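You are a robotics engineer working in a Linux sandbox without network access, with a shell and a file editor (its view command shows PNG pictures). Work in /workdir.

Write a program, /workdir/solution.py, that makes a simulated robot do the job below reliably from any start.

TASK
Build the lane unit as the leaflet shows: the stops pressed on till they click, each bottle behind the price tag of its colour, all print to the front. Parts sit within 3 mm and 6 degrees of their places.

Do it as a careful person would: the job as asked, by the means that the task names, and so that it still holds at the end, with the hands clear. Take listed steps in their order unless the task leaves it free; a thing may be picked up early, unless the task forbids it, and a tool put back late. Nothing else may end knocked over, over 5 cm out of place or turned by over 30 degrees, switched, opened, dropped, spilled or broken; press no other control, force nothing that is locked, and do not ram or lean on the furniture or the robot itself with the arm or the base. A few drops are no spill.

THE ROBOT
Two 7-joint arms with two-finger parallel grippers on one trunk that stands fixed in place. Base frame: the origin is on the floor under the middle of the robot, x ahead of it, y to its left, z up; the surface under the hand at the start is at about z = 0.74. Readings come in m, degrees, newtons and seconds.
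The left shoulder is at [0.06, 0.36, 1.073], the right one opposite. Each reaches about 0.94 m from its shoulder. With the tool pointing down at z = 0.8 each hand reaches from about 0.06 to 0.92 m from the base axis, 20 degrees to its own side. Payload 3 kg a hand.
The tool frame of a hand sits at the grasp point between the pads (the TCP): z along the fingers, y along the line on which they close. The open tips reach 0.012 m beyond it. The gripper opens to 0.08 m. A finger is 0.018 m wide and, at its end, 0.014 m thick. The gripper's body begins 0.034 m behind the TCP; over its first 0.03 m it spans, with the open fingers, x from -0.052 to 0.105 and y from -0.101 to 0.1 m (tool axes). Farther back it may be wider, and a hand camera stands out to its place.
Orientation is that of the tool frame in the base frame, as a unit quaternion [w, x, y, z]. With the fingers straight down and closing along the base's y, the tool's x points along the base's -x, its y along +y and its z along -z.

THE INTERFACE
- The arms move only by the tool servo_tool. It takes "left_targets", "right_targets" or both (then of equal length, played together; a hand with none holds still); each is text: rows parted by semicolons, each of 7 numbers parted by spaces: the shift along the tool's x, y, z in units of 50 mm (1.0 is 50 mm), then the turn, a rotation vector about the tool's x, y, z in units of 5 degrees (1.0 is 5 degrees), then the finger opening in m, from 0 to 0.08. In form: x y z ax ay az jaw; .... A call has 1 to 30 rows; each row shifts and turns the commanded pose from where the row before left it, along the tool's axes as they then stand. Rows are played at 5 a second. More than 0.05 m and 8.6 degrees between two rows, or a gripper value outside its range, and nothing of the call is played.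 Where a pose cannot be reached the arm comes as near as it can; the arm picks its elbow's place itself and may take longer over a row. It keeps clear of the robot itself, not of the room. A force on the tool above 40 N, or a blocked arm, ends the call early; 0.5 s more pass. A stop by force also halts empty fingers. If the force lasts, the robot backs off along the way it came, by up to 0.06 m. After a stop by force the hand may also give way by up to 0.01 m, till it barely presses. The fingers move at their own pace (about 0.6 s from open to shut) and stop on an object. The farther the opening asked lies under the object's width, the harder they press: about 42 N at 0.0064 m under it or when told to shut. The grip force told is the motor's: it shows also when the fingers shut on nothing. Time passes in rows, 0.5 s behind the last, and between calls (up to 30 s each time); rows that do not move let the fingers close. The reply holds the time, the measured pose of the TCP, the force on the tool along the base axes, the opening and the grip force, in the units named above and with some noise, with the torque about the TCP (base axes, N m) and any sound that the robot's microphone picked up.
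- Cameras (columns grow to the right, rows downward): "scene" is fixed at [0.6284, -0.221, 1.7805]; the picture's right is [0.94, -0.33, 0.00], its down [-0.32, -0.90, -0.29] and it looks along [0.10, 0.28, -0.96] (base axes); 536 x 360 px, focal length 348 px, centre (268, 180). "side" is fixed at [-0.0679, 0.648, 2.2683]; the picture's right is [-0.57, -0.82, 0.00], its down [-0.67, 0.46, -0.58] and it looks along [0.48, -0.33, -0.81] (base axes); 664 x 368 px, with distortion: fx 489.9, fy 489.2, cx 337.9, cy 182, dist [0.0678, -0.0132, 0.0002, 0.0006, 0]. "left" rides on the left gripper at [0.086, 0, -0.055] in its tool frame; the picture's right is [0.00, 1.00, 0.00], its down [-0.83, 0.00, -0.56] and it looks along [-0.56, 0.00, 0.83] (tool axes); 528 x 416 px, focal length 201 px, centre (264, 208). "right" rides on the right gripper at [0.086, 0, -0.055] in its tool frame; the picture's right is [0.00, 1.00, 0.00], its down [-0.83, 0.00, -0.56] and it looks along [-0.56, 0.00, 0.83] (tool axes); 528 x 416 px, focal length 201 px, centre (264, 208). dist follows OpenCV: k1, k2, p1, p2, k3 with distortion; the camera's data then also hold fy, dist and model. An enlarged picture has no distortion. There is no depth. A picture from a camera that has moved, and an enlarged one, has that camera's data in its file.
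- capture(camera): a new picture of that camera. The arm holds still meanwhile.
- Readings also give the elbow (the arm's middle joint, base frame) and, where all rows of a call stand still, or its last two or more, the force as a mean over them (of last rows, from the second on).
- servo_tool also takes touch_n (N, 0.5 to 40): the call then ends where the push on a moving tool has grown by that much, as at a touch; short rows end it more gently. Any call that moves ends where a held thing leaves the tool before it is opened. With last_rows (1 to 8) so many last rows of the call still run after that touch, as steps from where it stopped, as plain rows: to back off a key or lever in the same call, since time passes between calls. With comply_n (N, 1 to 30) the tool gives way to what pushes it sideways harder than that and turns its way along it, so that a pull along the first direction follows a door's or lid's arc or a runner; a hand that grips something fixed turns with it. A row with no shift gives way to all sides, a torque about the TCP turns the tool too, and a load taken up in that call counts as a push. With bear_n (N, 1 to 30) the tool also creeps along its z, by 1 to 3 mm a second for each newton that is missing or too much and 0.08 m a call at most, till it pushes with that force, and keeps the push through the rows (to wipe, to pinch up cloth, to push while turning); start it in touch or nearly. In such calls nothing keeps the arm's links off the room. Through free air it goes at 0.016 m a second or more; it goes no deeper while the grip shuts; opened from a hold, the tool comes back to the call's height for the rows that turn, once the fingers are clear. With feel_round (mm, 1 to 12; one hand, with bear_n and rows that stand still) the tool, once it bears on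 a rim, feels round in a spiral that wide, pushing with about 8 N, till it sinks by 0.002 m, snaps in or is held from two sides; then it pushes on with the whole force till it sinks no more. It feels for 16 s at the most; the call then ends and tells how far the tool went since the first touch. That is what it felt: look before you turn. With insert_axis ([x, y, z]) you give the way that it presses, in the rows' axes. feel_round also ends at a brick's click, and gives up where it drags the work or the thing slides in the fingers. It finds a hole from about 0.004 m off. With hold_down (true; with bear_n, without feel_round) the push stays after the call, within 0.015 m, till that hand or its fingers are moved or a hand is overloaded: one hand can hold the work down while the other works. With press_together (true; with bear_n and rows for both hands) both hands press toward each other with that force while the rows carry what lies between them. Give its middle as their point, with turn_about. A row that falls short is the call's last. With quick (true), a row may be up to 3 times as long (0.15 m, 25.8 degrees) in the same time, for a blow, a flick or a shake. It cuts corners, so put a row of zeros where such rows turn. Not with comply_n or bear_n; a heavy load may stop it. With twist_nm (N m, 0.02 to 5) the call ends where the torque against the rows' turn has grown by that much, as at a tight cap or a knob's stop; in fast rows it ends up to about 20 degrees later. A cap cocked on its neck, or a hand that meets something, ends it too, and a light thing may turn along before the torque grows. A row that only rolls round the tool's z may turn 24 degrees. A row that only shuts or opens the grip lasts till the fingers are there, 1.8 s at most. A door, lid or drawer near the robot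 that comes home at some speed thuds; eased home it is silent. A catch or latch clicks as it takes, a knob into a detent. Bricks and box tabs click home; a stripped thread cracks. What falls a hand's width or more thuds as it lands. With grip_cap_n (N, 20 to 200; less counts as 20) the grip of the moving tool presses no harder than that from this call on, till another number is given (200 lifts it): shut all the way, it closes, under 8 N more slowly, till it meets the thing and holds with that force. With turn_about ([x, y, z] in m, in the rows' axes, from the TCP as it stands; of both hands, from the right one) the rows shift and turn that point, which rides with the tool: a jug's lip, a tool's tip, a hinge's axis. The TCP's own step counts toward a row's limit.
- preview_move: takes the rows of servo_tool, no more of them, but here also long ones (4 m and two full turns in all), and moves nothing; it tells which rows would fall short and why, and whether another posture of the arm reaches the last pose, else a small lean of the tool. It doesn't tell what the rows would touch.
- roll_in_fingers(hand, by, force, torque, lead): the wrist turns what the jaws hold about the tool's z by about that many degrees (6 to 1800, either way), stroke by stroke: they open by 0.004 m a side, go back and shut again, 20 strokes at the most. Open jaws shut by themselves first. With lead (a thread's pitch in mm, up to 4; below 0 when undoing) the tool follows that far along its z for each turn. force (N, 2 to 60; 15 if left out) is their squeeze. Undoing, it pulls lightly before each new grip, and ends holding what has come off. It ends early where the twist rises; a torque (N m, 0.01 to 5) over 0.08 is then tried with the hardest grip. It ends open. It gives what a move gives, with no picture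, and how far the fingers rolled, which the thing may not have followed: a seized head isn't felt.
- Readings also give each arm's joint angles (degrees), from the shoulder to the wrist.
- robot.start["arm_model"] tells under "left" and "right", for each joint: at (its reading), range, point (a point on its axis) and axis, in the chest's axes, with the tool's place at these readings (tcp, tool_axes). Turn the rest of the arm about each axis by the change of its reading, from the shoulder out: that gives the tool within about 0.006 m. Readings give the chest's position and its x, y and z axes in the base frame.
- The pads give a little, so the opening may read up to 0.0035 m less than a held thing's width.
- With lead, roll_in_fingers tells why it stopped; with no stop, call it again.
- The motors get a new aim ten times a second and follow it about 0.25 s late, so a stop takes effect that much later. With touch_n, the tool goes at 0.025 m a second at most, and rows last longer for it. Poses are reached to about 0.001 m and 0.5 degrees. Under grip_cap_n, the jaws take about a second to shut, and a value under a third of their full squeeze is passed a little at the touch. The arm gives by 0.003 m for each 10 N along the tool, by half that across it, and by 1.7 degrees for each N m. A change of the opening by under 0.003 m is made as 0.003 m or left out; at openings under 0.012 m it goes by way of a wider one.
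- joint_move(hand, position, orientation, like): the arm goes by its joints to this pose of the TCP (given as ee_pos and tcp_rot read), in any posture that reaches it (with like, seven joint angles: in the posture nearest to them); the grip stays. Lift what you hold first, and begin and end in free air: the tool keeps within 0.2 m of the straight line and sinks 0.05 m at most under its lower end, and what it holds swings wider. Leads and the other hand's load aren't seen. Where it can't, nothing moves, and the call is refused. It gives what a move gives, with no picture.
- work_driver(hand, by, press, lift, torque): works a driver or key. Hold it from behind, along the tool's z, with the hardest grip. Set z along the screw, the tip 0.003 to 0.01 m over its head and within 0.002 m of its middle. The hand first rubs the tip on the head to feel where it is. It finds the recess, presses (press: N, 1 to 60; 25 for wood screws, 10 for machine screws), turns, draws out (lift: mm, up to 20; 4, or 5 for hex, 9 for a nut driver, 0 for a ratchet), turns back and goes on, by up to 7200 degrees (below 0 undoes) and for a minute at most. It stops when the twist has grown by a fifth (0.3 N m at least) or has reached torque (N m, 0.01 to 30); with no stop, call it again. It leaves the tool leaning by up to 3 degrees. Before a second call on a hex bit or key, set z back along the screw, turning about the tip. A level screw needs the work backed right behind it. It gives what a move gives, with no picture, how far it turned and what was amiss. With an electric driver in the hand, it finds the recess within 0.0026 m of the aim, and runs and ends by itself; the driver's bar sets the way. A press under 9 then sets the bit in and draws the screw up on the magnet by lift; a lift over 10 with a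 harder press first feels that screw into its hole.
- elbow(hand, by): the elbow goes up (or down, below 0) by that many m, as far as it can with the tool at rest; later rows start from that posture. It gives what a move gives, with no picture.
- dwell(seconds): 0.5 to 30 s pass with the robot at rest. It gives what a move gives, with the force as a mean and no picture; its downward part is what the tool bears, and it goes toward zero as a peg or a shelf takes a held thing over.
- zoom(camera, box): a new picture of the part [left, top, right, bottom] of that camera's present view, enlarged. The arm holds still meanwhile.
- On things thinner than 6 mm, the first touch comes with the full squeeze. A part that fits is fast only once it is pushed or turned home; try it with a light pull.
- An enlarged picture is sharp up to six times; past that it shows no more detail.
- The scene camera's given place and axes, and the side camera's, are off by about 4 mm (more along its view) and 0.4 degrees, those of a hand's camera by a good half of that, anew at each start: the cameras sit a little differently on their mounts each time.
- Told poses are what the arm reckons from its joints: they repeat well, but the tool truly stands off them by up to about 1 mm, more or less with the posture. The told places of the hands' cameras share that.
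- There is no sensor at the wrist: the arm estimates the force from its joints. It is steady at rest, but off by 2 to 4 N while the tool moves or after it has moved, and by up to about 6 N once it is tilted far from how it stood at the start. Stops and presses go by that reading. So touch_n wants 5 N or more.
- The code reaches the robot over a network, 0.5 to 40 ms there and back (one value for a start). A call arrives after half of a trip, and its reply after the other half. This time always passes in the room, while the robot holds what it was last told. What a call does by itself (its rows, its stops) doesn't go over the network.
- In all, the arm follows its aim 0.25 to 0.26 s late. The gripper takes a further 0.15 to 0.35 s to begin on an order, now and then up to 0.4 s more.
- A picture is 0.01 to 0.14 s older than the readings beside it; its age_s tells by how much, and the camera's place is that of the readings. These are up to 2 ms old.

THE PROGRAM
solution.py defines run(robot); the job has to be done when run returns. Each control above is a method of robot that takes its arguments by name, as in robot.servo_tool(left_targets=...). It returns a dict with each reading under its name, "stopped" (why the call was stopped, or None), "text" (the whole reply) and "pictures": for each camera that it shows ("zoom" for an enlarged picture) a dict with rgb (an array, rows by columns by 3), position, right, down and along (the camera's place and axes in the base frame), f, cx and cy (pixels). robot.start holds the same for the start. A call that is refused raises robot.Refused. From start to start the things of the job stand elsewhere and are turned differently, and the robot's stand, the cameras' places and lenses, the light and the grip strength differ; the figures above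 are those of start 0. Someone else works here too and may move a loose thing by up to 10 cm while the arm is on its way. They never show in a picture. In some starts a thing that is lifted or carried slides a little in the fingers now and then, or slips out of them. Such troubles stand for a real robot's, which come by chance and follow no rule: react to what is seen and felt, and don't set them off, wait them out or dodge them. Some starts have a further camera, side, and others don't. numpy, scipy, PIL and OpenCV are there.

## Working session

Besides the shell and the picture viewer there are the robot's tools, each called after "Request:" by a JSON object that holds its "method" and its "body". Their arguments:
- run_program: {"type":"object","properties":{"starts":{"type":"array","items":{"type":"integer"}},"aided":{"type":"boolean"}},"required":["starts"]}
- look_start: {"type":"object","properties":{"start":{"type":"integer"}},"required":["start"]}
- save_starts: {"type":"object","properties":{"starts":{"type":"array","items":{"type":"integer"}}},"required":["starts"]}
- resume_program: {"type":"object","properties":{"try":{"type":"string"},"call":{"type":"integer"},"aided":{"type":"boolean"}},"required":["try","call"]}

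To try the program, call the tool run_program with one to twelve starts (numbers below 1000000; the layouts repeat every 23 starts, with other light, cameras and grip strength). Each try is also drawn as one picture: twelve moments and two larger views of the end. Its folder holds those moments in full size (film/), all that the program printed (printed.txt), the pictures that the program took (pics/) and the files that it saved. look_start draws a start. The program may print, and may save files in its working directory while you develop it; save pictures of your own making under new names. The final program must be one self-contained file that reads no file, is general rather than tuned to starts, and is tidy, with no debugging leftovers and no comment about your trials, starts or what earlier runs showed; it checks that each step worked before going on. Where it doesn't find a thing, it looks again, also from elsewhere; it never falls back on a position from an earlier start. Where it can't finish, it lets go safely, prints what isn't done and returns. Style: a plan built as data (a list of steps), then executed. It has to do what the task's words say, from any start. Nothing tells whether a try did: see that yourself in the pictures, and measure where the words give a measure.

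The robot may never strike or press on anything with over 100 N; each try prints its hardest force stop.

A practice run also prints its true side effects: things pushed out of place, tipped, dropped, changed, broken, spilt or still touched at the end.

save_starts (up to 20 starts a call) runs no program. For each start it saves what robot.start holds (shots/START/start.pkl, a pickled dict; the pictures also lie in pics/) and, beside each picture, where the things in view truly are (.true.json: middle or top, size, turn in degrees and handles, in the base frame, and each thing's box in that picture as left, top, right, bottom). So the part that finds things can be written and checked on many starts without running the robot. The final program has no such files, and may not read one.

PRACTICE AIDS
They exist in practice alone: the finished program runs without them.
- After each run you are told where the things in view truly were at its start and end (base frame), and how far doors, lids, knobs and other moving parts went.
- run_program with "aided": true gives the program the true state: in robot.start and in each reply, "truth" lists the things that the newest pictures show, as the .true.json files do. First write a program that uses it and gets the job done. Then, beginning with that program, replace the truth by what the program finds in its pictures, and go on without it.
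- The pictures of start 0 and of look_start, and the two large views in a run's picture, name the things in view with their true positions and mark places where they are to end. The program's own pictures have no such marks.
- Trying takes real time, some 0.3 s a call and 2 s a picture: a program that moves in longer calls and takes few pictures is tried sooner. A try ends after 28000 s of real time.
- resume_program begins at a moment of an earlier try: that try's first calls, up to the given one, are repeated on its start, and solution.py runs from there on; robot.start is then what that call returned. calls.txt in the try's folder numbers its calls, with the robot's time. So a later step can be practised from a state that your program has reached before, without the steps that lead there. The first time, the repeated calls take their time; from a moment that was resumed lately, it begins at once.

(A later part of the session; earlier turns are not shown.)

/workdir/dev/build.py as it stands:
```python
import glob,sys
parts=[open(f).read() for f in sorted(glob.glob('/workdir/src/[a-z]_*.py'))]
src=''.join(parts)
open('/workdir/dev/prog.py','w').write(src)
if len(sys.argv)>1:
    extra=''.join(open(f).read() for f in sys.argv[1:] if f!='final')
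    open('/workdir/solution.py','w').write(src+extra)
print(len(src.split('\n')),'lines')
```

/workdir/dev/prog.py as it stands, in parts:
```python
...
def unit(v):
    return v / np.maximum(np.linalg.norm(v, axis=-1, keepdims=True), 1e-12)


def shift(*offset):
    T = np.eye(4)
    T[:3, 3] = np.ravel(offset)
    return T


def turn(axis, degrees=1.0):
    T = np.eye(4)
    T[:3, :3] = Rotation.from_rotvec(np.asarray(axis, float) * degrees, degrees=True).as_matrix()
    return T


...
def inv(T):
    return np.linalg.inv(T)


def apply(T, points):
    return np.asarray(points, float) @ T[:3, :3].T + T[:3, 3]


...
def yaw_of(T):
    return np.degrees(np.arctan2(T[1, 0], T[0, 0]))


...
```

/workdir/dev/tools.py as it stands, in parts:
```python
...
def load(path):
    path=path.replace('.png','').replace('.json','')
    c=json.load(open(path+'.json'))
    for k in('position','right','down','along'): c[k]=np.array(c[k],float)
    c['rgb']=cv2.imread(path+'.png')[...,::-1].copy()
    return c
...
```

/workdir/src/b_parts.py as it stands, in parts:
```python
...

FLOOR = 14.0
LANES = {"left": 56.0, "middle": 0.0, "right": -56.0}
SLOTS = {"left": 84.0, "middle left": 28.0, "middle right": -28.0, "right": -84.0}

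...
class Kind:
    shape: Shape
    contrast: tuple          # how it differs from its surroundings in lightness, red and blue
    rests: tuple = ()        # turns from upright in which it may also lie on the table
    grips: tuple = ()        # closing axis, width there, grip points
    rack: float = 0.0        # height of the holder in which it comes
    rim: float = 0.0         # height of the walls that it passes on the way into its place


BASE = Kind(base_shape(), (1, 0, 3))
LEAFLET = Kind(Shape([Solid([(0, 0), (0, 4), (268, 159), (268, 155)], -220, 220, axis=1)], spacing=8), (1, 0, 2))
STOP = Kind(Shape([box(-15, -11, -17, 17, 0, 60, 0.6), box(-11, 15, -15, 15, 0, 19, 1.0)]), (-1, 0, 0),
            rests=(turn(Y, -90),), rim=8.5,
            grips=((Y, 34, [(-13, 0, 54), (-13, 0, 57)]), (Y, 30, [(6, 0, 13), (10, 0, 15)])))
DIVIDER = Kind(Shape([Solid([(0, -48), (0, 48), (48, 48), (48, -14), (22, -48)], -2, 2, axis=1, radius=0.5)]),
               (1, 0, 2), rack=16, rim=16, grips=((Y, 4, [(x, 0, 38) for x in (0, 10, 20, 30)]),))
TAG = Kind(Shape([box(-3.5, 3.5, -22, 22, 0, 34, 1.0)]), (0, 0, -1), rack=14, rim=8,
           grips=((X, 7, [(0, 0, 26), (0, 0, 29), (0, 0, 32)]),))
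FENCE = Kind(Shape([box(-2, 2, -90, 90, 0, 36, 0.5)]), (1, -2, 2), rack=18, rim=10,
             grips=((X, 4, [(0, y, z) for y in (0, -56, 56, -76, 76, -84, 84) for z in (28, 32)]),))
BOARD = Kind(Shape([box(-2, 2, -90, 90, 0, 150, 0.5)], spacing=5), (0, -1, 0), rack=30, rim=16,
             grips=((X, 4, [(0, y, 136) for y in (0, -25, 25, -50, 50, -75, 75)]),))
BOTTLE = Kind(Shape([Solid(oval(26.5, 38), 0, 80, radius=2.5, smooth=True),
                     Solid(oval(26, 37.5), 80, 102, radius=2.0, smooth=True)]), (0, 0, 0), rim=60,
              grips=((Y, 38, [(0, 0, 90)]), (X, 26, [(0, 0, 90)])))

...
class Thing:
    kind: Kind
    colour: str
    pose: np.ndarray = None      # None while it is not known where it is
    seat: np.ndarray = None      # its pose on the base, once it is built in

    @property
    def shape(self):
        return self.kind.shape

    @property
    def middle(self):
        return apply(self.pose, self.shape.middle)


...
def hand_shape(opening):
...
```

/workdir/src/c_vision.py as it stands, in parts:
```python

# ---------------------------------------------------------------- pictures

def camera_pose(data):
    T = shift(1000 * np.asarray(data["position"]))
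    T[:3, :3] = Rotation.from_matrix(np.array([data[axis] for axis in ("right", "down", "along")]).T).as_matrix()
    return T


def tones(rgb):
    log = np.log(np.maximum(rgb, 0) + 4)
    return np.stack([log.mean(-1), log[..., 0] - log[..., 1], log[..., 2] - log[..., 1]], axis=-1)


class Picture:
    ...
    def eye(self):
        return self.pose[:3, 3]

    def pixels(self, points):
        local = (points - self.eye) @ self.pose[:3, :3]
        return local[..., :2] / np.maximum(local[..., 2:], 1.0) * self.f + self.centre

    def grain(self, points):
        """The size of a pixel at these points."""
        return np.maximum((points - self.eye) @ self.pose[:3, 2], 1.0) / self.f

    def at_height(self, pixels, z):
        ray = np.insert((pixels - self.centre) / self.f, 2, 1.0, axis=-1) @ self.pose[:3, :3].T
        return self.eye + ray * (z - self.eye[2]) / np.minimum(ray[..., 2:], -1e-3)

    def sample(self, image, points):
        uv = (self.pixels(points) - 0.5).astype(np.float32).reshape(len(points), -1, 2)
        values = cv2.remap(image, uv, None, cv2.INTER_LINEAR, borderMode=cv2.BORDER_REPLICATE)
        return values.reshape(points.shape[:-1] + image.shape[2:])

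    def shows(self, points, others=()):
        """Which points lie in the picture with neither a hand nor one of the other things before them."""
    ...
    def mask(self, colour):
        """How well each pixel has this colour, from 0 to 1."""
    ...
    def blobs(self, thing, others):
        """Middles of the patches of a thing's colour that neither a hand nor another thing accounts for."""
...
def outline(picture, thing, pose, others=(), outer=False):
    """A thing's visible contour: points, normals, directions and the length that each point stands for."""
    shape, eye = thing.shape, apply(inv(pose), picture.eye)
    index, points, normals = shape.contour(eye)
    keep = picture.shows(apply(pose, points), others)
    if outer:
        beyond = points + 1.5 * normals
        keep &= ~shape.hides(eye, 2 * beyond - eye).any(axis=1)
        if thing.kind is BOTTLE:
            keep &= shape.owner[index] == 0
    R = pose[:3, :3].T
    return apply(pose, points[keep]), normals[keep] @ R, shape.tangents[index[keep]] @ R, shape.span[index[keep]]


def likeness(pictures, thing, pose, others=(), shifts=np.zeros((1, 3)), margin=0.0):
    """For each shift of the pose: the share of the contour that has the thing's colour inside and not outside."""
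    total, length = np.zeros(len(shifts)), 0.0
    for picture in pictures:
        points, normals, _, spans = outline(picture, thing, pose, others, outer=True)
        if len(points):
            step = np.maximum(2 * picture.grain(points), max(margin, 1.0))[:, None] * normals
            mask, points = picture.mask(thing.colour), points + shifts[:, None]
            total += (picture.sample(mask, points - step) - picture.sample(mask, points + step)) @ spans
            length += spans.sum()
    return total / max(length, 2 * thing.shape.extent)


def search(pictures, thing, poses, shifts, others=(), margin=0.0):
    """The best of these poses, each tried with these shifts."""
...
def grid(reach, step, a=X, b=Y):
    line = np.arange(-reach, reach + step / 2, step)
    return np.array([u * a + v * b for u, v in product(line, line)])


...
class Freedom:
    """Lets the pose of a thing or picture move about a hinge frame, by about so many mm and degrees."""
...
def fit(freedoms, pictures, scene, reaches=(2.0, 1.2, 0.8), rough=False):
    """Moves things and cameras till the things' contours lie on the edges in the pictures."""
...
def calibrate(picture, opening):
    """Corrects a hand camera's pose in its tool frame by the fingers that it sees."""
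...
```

```bash
cd /workdir && python3 - <<'E'
s=open('src/b_parts.py').read()
s=s.replace('''    rim: float = 0.0         # height of the walls that it passes on the way into its place
''','''    rim: float = 0.0         # height of the walls that it passes on the way into its place
    label: tuple = ()        # half width, bottom and top of the print on its front
    two_way: bool = False    # whether its shape is the same when turned by half a turn
''')
s=s.replace("rack=14, rim=8,\n","rack=14, rim=8, label=(15, 12, 26), two_way=True,\n")
s=s.replace("rack=18, rim=10,\n","rack=18, rim=10, two_way=True,\n")
s=s.replace("rack=30, rim=16,\n","rack=30, rim=16,\n             label=(70, 112, 130), two_way=True,\n")
s=s.replace("(0, 0, 0), rim=60,\n              grips","(0, 0, 0), rim=60,\n              label=(10, 28, 66), two_way=True, grips")
s=s.replace('''    seat: np.ndarray = None      # its pose on the base, once it is built in
''','''    seat: np.ndarray = None      # its pose on the base, once it is built in
    sunk: float = 0.0            # how much of its foot a rack hides
    faced: bool = False          # whether its front has been told from its back
''')
s=s.replace('FLOOR = 14.0\n','FLOOR = 14.0\nRACK_FLOOR = 6.0\n')
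open('src/b_parts.py','w').write(s)
s=open('src/c_vision.py').read()
s=s.replace("    keep = picture.shows(apply(pose, points), others)\n","    keep = picture.shows(apply(pose, points), others) & (points[:, 2] > thing.sunk - 1)\n")
s=s.replace("np.maximum(2 * picture.grain(points), max(margin, 1.0))","np.maximum(1.3 * picture.grain(points), max(margin, 1.0))")
open('src/c_vision.py','w').write(s)
E
cat > src/d_scene.py <<'E'


# ---------------------------------------------------------------- what stands where

class Scene:
    """The things on the table, as the pictures have shown them."""

    def __init__(self, table):
        self.table = table
        self.base, self.leaflet = Thing(BASE, "slate"), Thing(LEAFLET, "white")
        colours = ("green", "yellow", "orange")
        self.parts = ([Thing(BOARD, "teal"), Thing(FENCE, "pale blue")]
                      + [Thing(BOTTLE, colour) for colour in colours] + [Thing(TAG, colour) for colour in colours]
                      + [Thing(STOP, "black") for _ in LANES] + [Thing(DIVIDER, "white") for _ in SLOTS])
        self.racks = {}

    def known(self, *but):
        for part in self.parts:
            if part.seat is not None and part not in but and self.base.pose is not None:
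                part.pose = self.base.pose @ part.seat
        return [t for t in (self.base, self.leaflet, *self.parts) if t.pose is not None and t not in but]

    def obstacles(self, *but):
        return [(t.shape, t.pose) for t in self.known(*but)] + list(self.racks.values())

    def on_table(self, thing, rest, yaw, where):
        pose = turn(Z, yaw) @ rest
        lift = self.table - apply(pose, thing.shape.corners)[:, 2].min() + (RACK_FLOOR if thing.sunk else 0)
        return shift(*(where - apply(pose, thing.shape.middle))[:2], lift) @ pose

    def sliding(self, thing, slack=10.0):
        return Freedom(thing, shift(thing.middle), (slack, slack, 0.3, 0.05, 0.05, slack))

    def refine(self, thing, pictures):
        """Fits a resting thing to the pictures and tells how well it matches them."""
        others = self.known(thing)
        fit([self.sliding(thing)], pictures, others, (6, 4, 2.5), rough=True)
        fit([self.sliding(thing, 3)], pictures, others)
        return likeness(pictures, thing, thing.pose, others)

    def seeds(self, thing, pictures):
        """Places on the table where a patch of the right colour and size is unaccounted for."""
        sides = np.sort(thing.shape.high - thing.shape.low)
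        found = []
        for picture in pictures:
            for pixel, area in zip(*picture.blobs(thing, self.known(thing))):
                where = picture.at_height(pixel, self.table + min(thing.shape.middle[2], 75))
                area = area * picture.grain(where) ** 2
                if 0.4 * min(sides[0], 26) * sides[1] < area < 4 * sides[1] * sides[2] \\
                        and 450 < where[0] < 1150 and abs(where[1]) < 700:
                    found.append((area, where))
        return [where for _, where in sorted(found, key=lambda item: -item[0])[:6]]

    def find(self, thing, pictures):
        """Looks for a thing anywhere in the pictures."""
        kind, others = thing.kind, self.known(thing)
        reach = 12 + kind.shape.extent / 4
        step = max(2.5, reach / 12)
        yaws = np.arange(-90, 90 if kind.two_way else 270, 10.0)
        stances = [(np.eye(4), max(kind.rack - RACK_FLOOR, 0))] + [(rest, 0) for rest in kind.rests]
        trials = []
        for where, (rest, thing.sunk) in product(self.seeds(thing, pictures), stances):
            poses = [self.on_table(thing, rest, yaw, where) for yaw in yaws]
            trials.append((*search(pictures, thing, poses, grid(reach, step), others, 0.6 * step), thing.sunk))
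        best = (0.3, None, 0)
        for _, thing.pose, thing.sunk in sorted(trials, key=lambda trial: -trial[0])[:4]:
            score = self.refine(thing, pictures)
            if score > best[0]:
                best = (score, thing.pose, thing.sunk)
        score, thing.pose, thing.sunk = best
        thing.faced = not kind.label
        if thing.pose is not None:
            self.face(thing, pictures)
        return score

    def face(self, thing, pictures):
        """Tells a thing's printed front from its plain back, if one of them is seen well enough."""
        if thing.faced:
            return
        half, low, high = thing.kind.label
        patch = np.array([(thing.shape.low[0], y, z) for y, z in
                          product(np.linspace(-half, half, 12), np.linspace(low, high, 8))])
        best = (0.2, None)
        for picture, pose in product(pictures, (thing.pose, thing.pose @ turn(Z, 180))):
            points = apply(pose, patch)
            seen = picture.shows(points, self.known(thing))
            view = unit(thing.middle - picture.eye) @ pose[:3, 0] * seen.mean()
            if view > best[0]:
                printed = picture.sample(picture.mask(thing.colour), points[seen]).mean() < 0.8
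                best = (view, pose if printed else pose @ turn(Z, 180))
        if best[1] is not None:
            thing.pose, thing.faced = best[1], True
E
cat > dev/offline.py <<'E'
import sys,pickle,time,json; sys.path.insert(0,'/workdir/dev')
from prog import *
import prog
a=np.radians(34.22)
MOUNT=shift(86,0,-55); MOUNT[:3,:3]=np.array([[0,1,0],[-np.cos(a),0,-np.sin(a)],[-np.sin(a),0,np.cos(a)]]).T
def draw(p,things,S=2,col=(255,0,255),gamma=0.8,rot=True):
    im=cv2.resize(np.clip(255*(p.rgb/255)**gamma,0,255).astype(np.uint8),None,fx=S,fy=S,interpolation=cv2.INTER_CUBIC)
    for t in things:
        if t.pose is None: continue
        P,n,T,sp=outline(p,t,t.pose,[o for o in things if o is not t and o.pose is not None])
        if not len(P): continue
        for q,d,l in zip(P,T,sp):
            u=p.pixels(np.array([q-d*l*.25,q+d*l*.25]))*S-.5
            cv2.line(im,tuple((u[0]*16).astype(int)),tuple((u[1]*16).astype(int)),col,1,cv2.LINE_AA,4)
    return im[::-1,::-1] if rot else im
def sheet(ims,cols,out='/tmp/m.png'):
    h=max(i.shape[0] for i in ims); w=max(i.shape[1] for i in ims)
    ims=[np.pad(i,((0,h-i.shape[0]),(0,w-i.shape[1]),(0,0))) for i in ims]
    while len(ims)%cols: ims.append(ims[0]*0)
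    cv2.imwrite(out,np.ascontiguousarray(np.vstack([np.hstack(ims[i:i+cols]) for i in range(0,len(ims),cols)])[...,::-1]))
NAMES={BASE:'base',STOP:'stop',DIVIDER:'divider',TAG:'tag',FENCE:'fence',BOARD:'board',BOTTLE:'bottle',LEAFLET:'leaflet'}
def err(t,truth):
    if t.pose is None: return 'NONE'
    c=[x for x in truth if NAMES[t.kind] in x['name']]
    if not c: return f'{t.pose[:3,3].round(0)} yaw {yaw_of(t.pose):.1f}'
    x=min(c,key=lambda x:np.linalg.norm(np.array(x['centre'])*1000-t.middle))
    d=t.middle-np.array(x['centre'])*1000; dy=(yaw_of(t.pose)-x['yaw']-90+180)%360-180
    return f"{d.round(1)} "+(f"dyaw {dy:.1f}" if not x['tilt'] else f"lying up={t.pose[2,2]:.0f}")
E
cat > /tmp/t2.py <<'E'
import sys; sys.path.insert(0,'/workdir/dev')
from offline import *
ims=[]
for s in map(int,sys.argv[1:]):
    k=pickle.load(open(f'/workdir/runs/008_start{s}/keep.pkl','rb'))
    truth=k[0][1]['truth']+k[2][1]['truth']
    pics=[]
    for i,dz in((0,-.7),(2,.9)):
        z=Picture(k[i+1][1]['pictures']['zoom'],MOUNT); calibrate(z,80)
        d=list(k[i][1]['pictures'].values())[0]
        tool=camera_pose(d)@inv(shift(0,0,dz)@MOUNT)
        p=Picture(d,tool@z.pose,[(hand_shape(80),tool)])
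        pts=grid(300,15)+tool[:3,3]*[1,1,0]+[100,0,740]; pts=pts[(pts[:,0]>570)&(pts[:,0]<950)]; pts=pts[p.shows(pts)]
        p.table_tone=np.median(tones(p.sample(p.rgb,pts)),0); pics.append(p)
    S=Scene(740.)
    print('==',s)
    for t in [S.base,S.leaflet]+S.parts:
        t0=time.time(); sc=S.find(t,pics); print(NAMES[t.kind],t.colour,round(sc,2),err(t,truth),'' if t.faced else 'UNFACED',f'{time.time()-t0:.1f}s')
    ims+=[draw(p,S.known()) for p in pics]
sheet(ims,2)
E
python3 dev/build.py && python3 /tmp/t2.py 23 24
```

```text
578 linesTraceback (most recent call last):
  File "/tmp/t2.py", line 2, in <module>
    from offline import *
  File "/workdir/dev/offline.py", line 2, in <module>
    from prog import *
  File "/workdir/dev/prog.py", line 534
    if 0.4 * min(sides[0], 26) * sides[1] < area < 4 * sides[1] * sides[2] \\
                                                                            ^
SyntaxError: unexpected character after line continuation character
```

View /tmp/m.png

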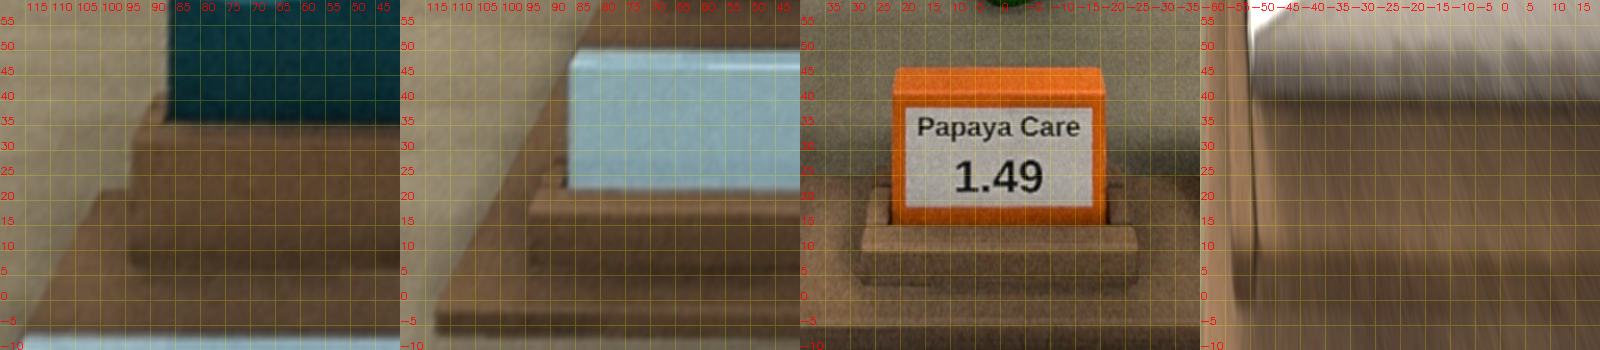

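```bash
cd /workdir && python3 - <<'E'
s=open('src/d_scene.py').read()
i=s.index("                if 0.4 * min(sides"); j=s.index("                    found.append")
s=s[:i]+'''                sized = 0.4 * min(sides[0], 26) * sides[1] < area < 4 * sides[1] * sides[2]
                if sized and 450 < where[0] < 1150 and abs(where[1]) < 700:
'''+s[j:]
open('src/d_scene.py','w').write(s)
E
python3 dev/build.py && python3 /tmp/t2.py 23 24
```

```text
578 lines
== 23Traceback (most recent call last):
  File "/tmp/t2.py", line 18, in <module>
    t0=time.time(); sc=S.find(t,pics); print(NAMES[t.kind],t.colour,round(sc,2),err(t,truth),'' if t.faced else 'UNFACED',f'{time.time()-t0:.1f}s')
                                                                    ~~~~~^^^^^^
TypeError: type numpy.ndarray doesn't define __round__ method
```

View /tmp/m.png

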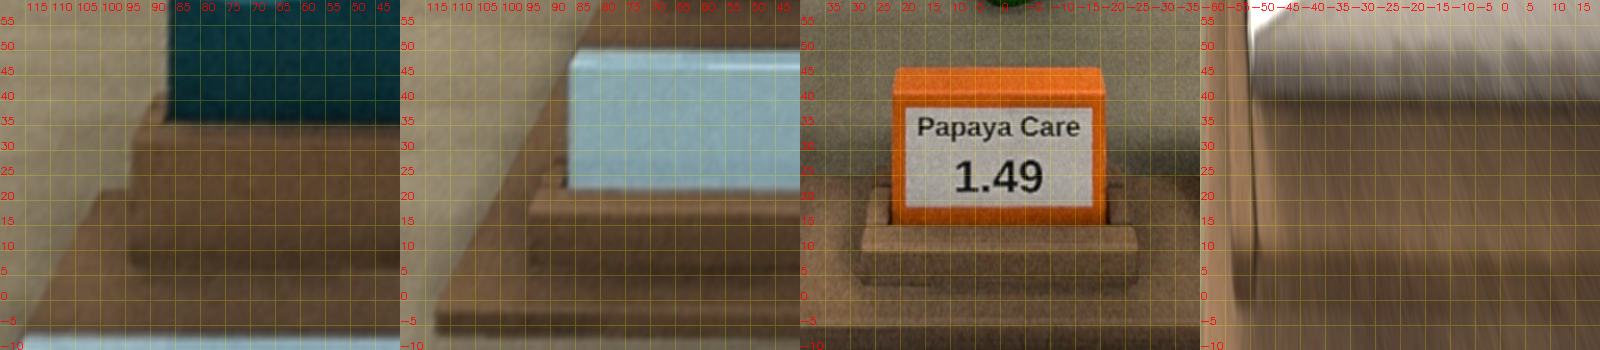

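```bash
cd /workdir && sed -i 's/return likeness(pictures, thing, thing.pose, others)$/return likeness(pictures, thing, thing.pose, others)[0]/' src/d_scene.py && python3 dev/build.py && python3 /tmp/t2.py 23 24
```

```text
578 lines
== 23
base slate 0.88 [-0.8 -0.1 -1.2] dyaw 0.1  3.1s
leaflet white 0.49 [539. 134. 740.] yaw -179.9  1.1s
board teal 0.89 [-1.3  1.  -0.4] dyaw -0.2  0.8s
fence pale blue 0.95 [-2.4  0.5 -0.2] dyaw -0.1  0.9s
bottle green 0.66 [ 0.2 -0.7 -0.2] dyaw -0.9  0.4s
bottle yellow 0.63 [-0.6  1.2 -0.1] dyaw 18.5  0.7s
bottle orange 0.6 [-0.6 -0.2  0.2] dyaw 5.8  0.6s
tag green 0.56 [-0.7  1.4 -0.1] dyaw 0.3  0.1s
tag yellow 0.77 [-0.6 -0.4 -0.3] dyaw 0.2  0.1s
tag orange 0.68 [-0.6 -0.4 -0.3] dyaw 0.3  0.1s
stop black 0.65 [-107.9 -247.4    0. ] dyaw 68.1  2.0s
stop black 0.63 [-0.2 -0.3 -0.2] dyaw -0.3  2.2s
stop black 0.52 [-0.9 -1.  -0.3] dyaw -1.0  2.2s
divider white 0.87 [-2.3 -0.3  0. ] dyaw 0.3  0.7s
divider white 0.94 [-1.7  0.8  0. ] dyaw 0.1  0.7s
divider white 0.84 [-2.  -0.2  0. ] dyaw 0.1  0.8s
divider white 0.89 [-1.9  0.8  0. ] dyaw 0.2  0.8s
== 24
base slate 0.88 [-0.3  0.  -0.3] dyaw -0.1  3.5s
leaflet white 0.41 [539. 430. 740.] yaw 179.8  1.1s
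board teal 0.89 [ 0.3  0.4 -1.2] dyaw -0.1  0.6s
fence pale blue 0.93 [-0.7 -0.  -0.3] dyaw 0.3  0.8s
bottle green 0.34 [-0.7  0.2 -0.1] dyaw 4.0  0.3s
bottle yellow 0.67 [ 2.9 -1.2 -0.2] dyaw 25.2  0.6s
bottle orange 0.54 [ 1.1 -0.9  0.1] dyaw 11.7  0.4s
tag green 0.6 [-0.8  0.5 -0. ] dyaw 2.1  0.1s
tag yellow 0.69 [-0.4 -0.4 -0.1] dyaw 0.6  0.1s
tag orange 0.52 [-0.7  0.2  0. ] dyaw 1.1  0.1s
stop black 0.58 [ 0.3  0.1 -0.1] dyaw -3.8  2.2s
stop black 0.58 [-0.2 -0.  -0.3] lying up=-0  2.2s
stop black 0.43 [317.9 -80.2   0. ] lying up=-0  2.2s
divider white 0.3 NONE  0.8s
divider white 0.3 NONE  0.7s
divider white 0.3 NONE  0.7s
divider white 0.3 NONE  0.7s
```

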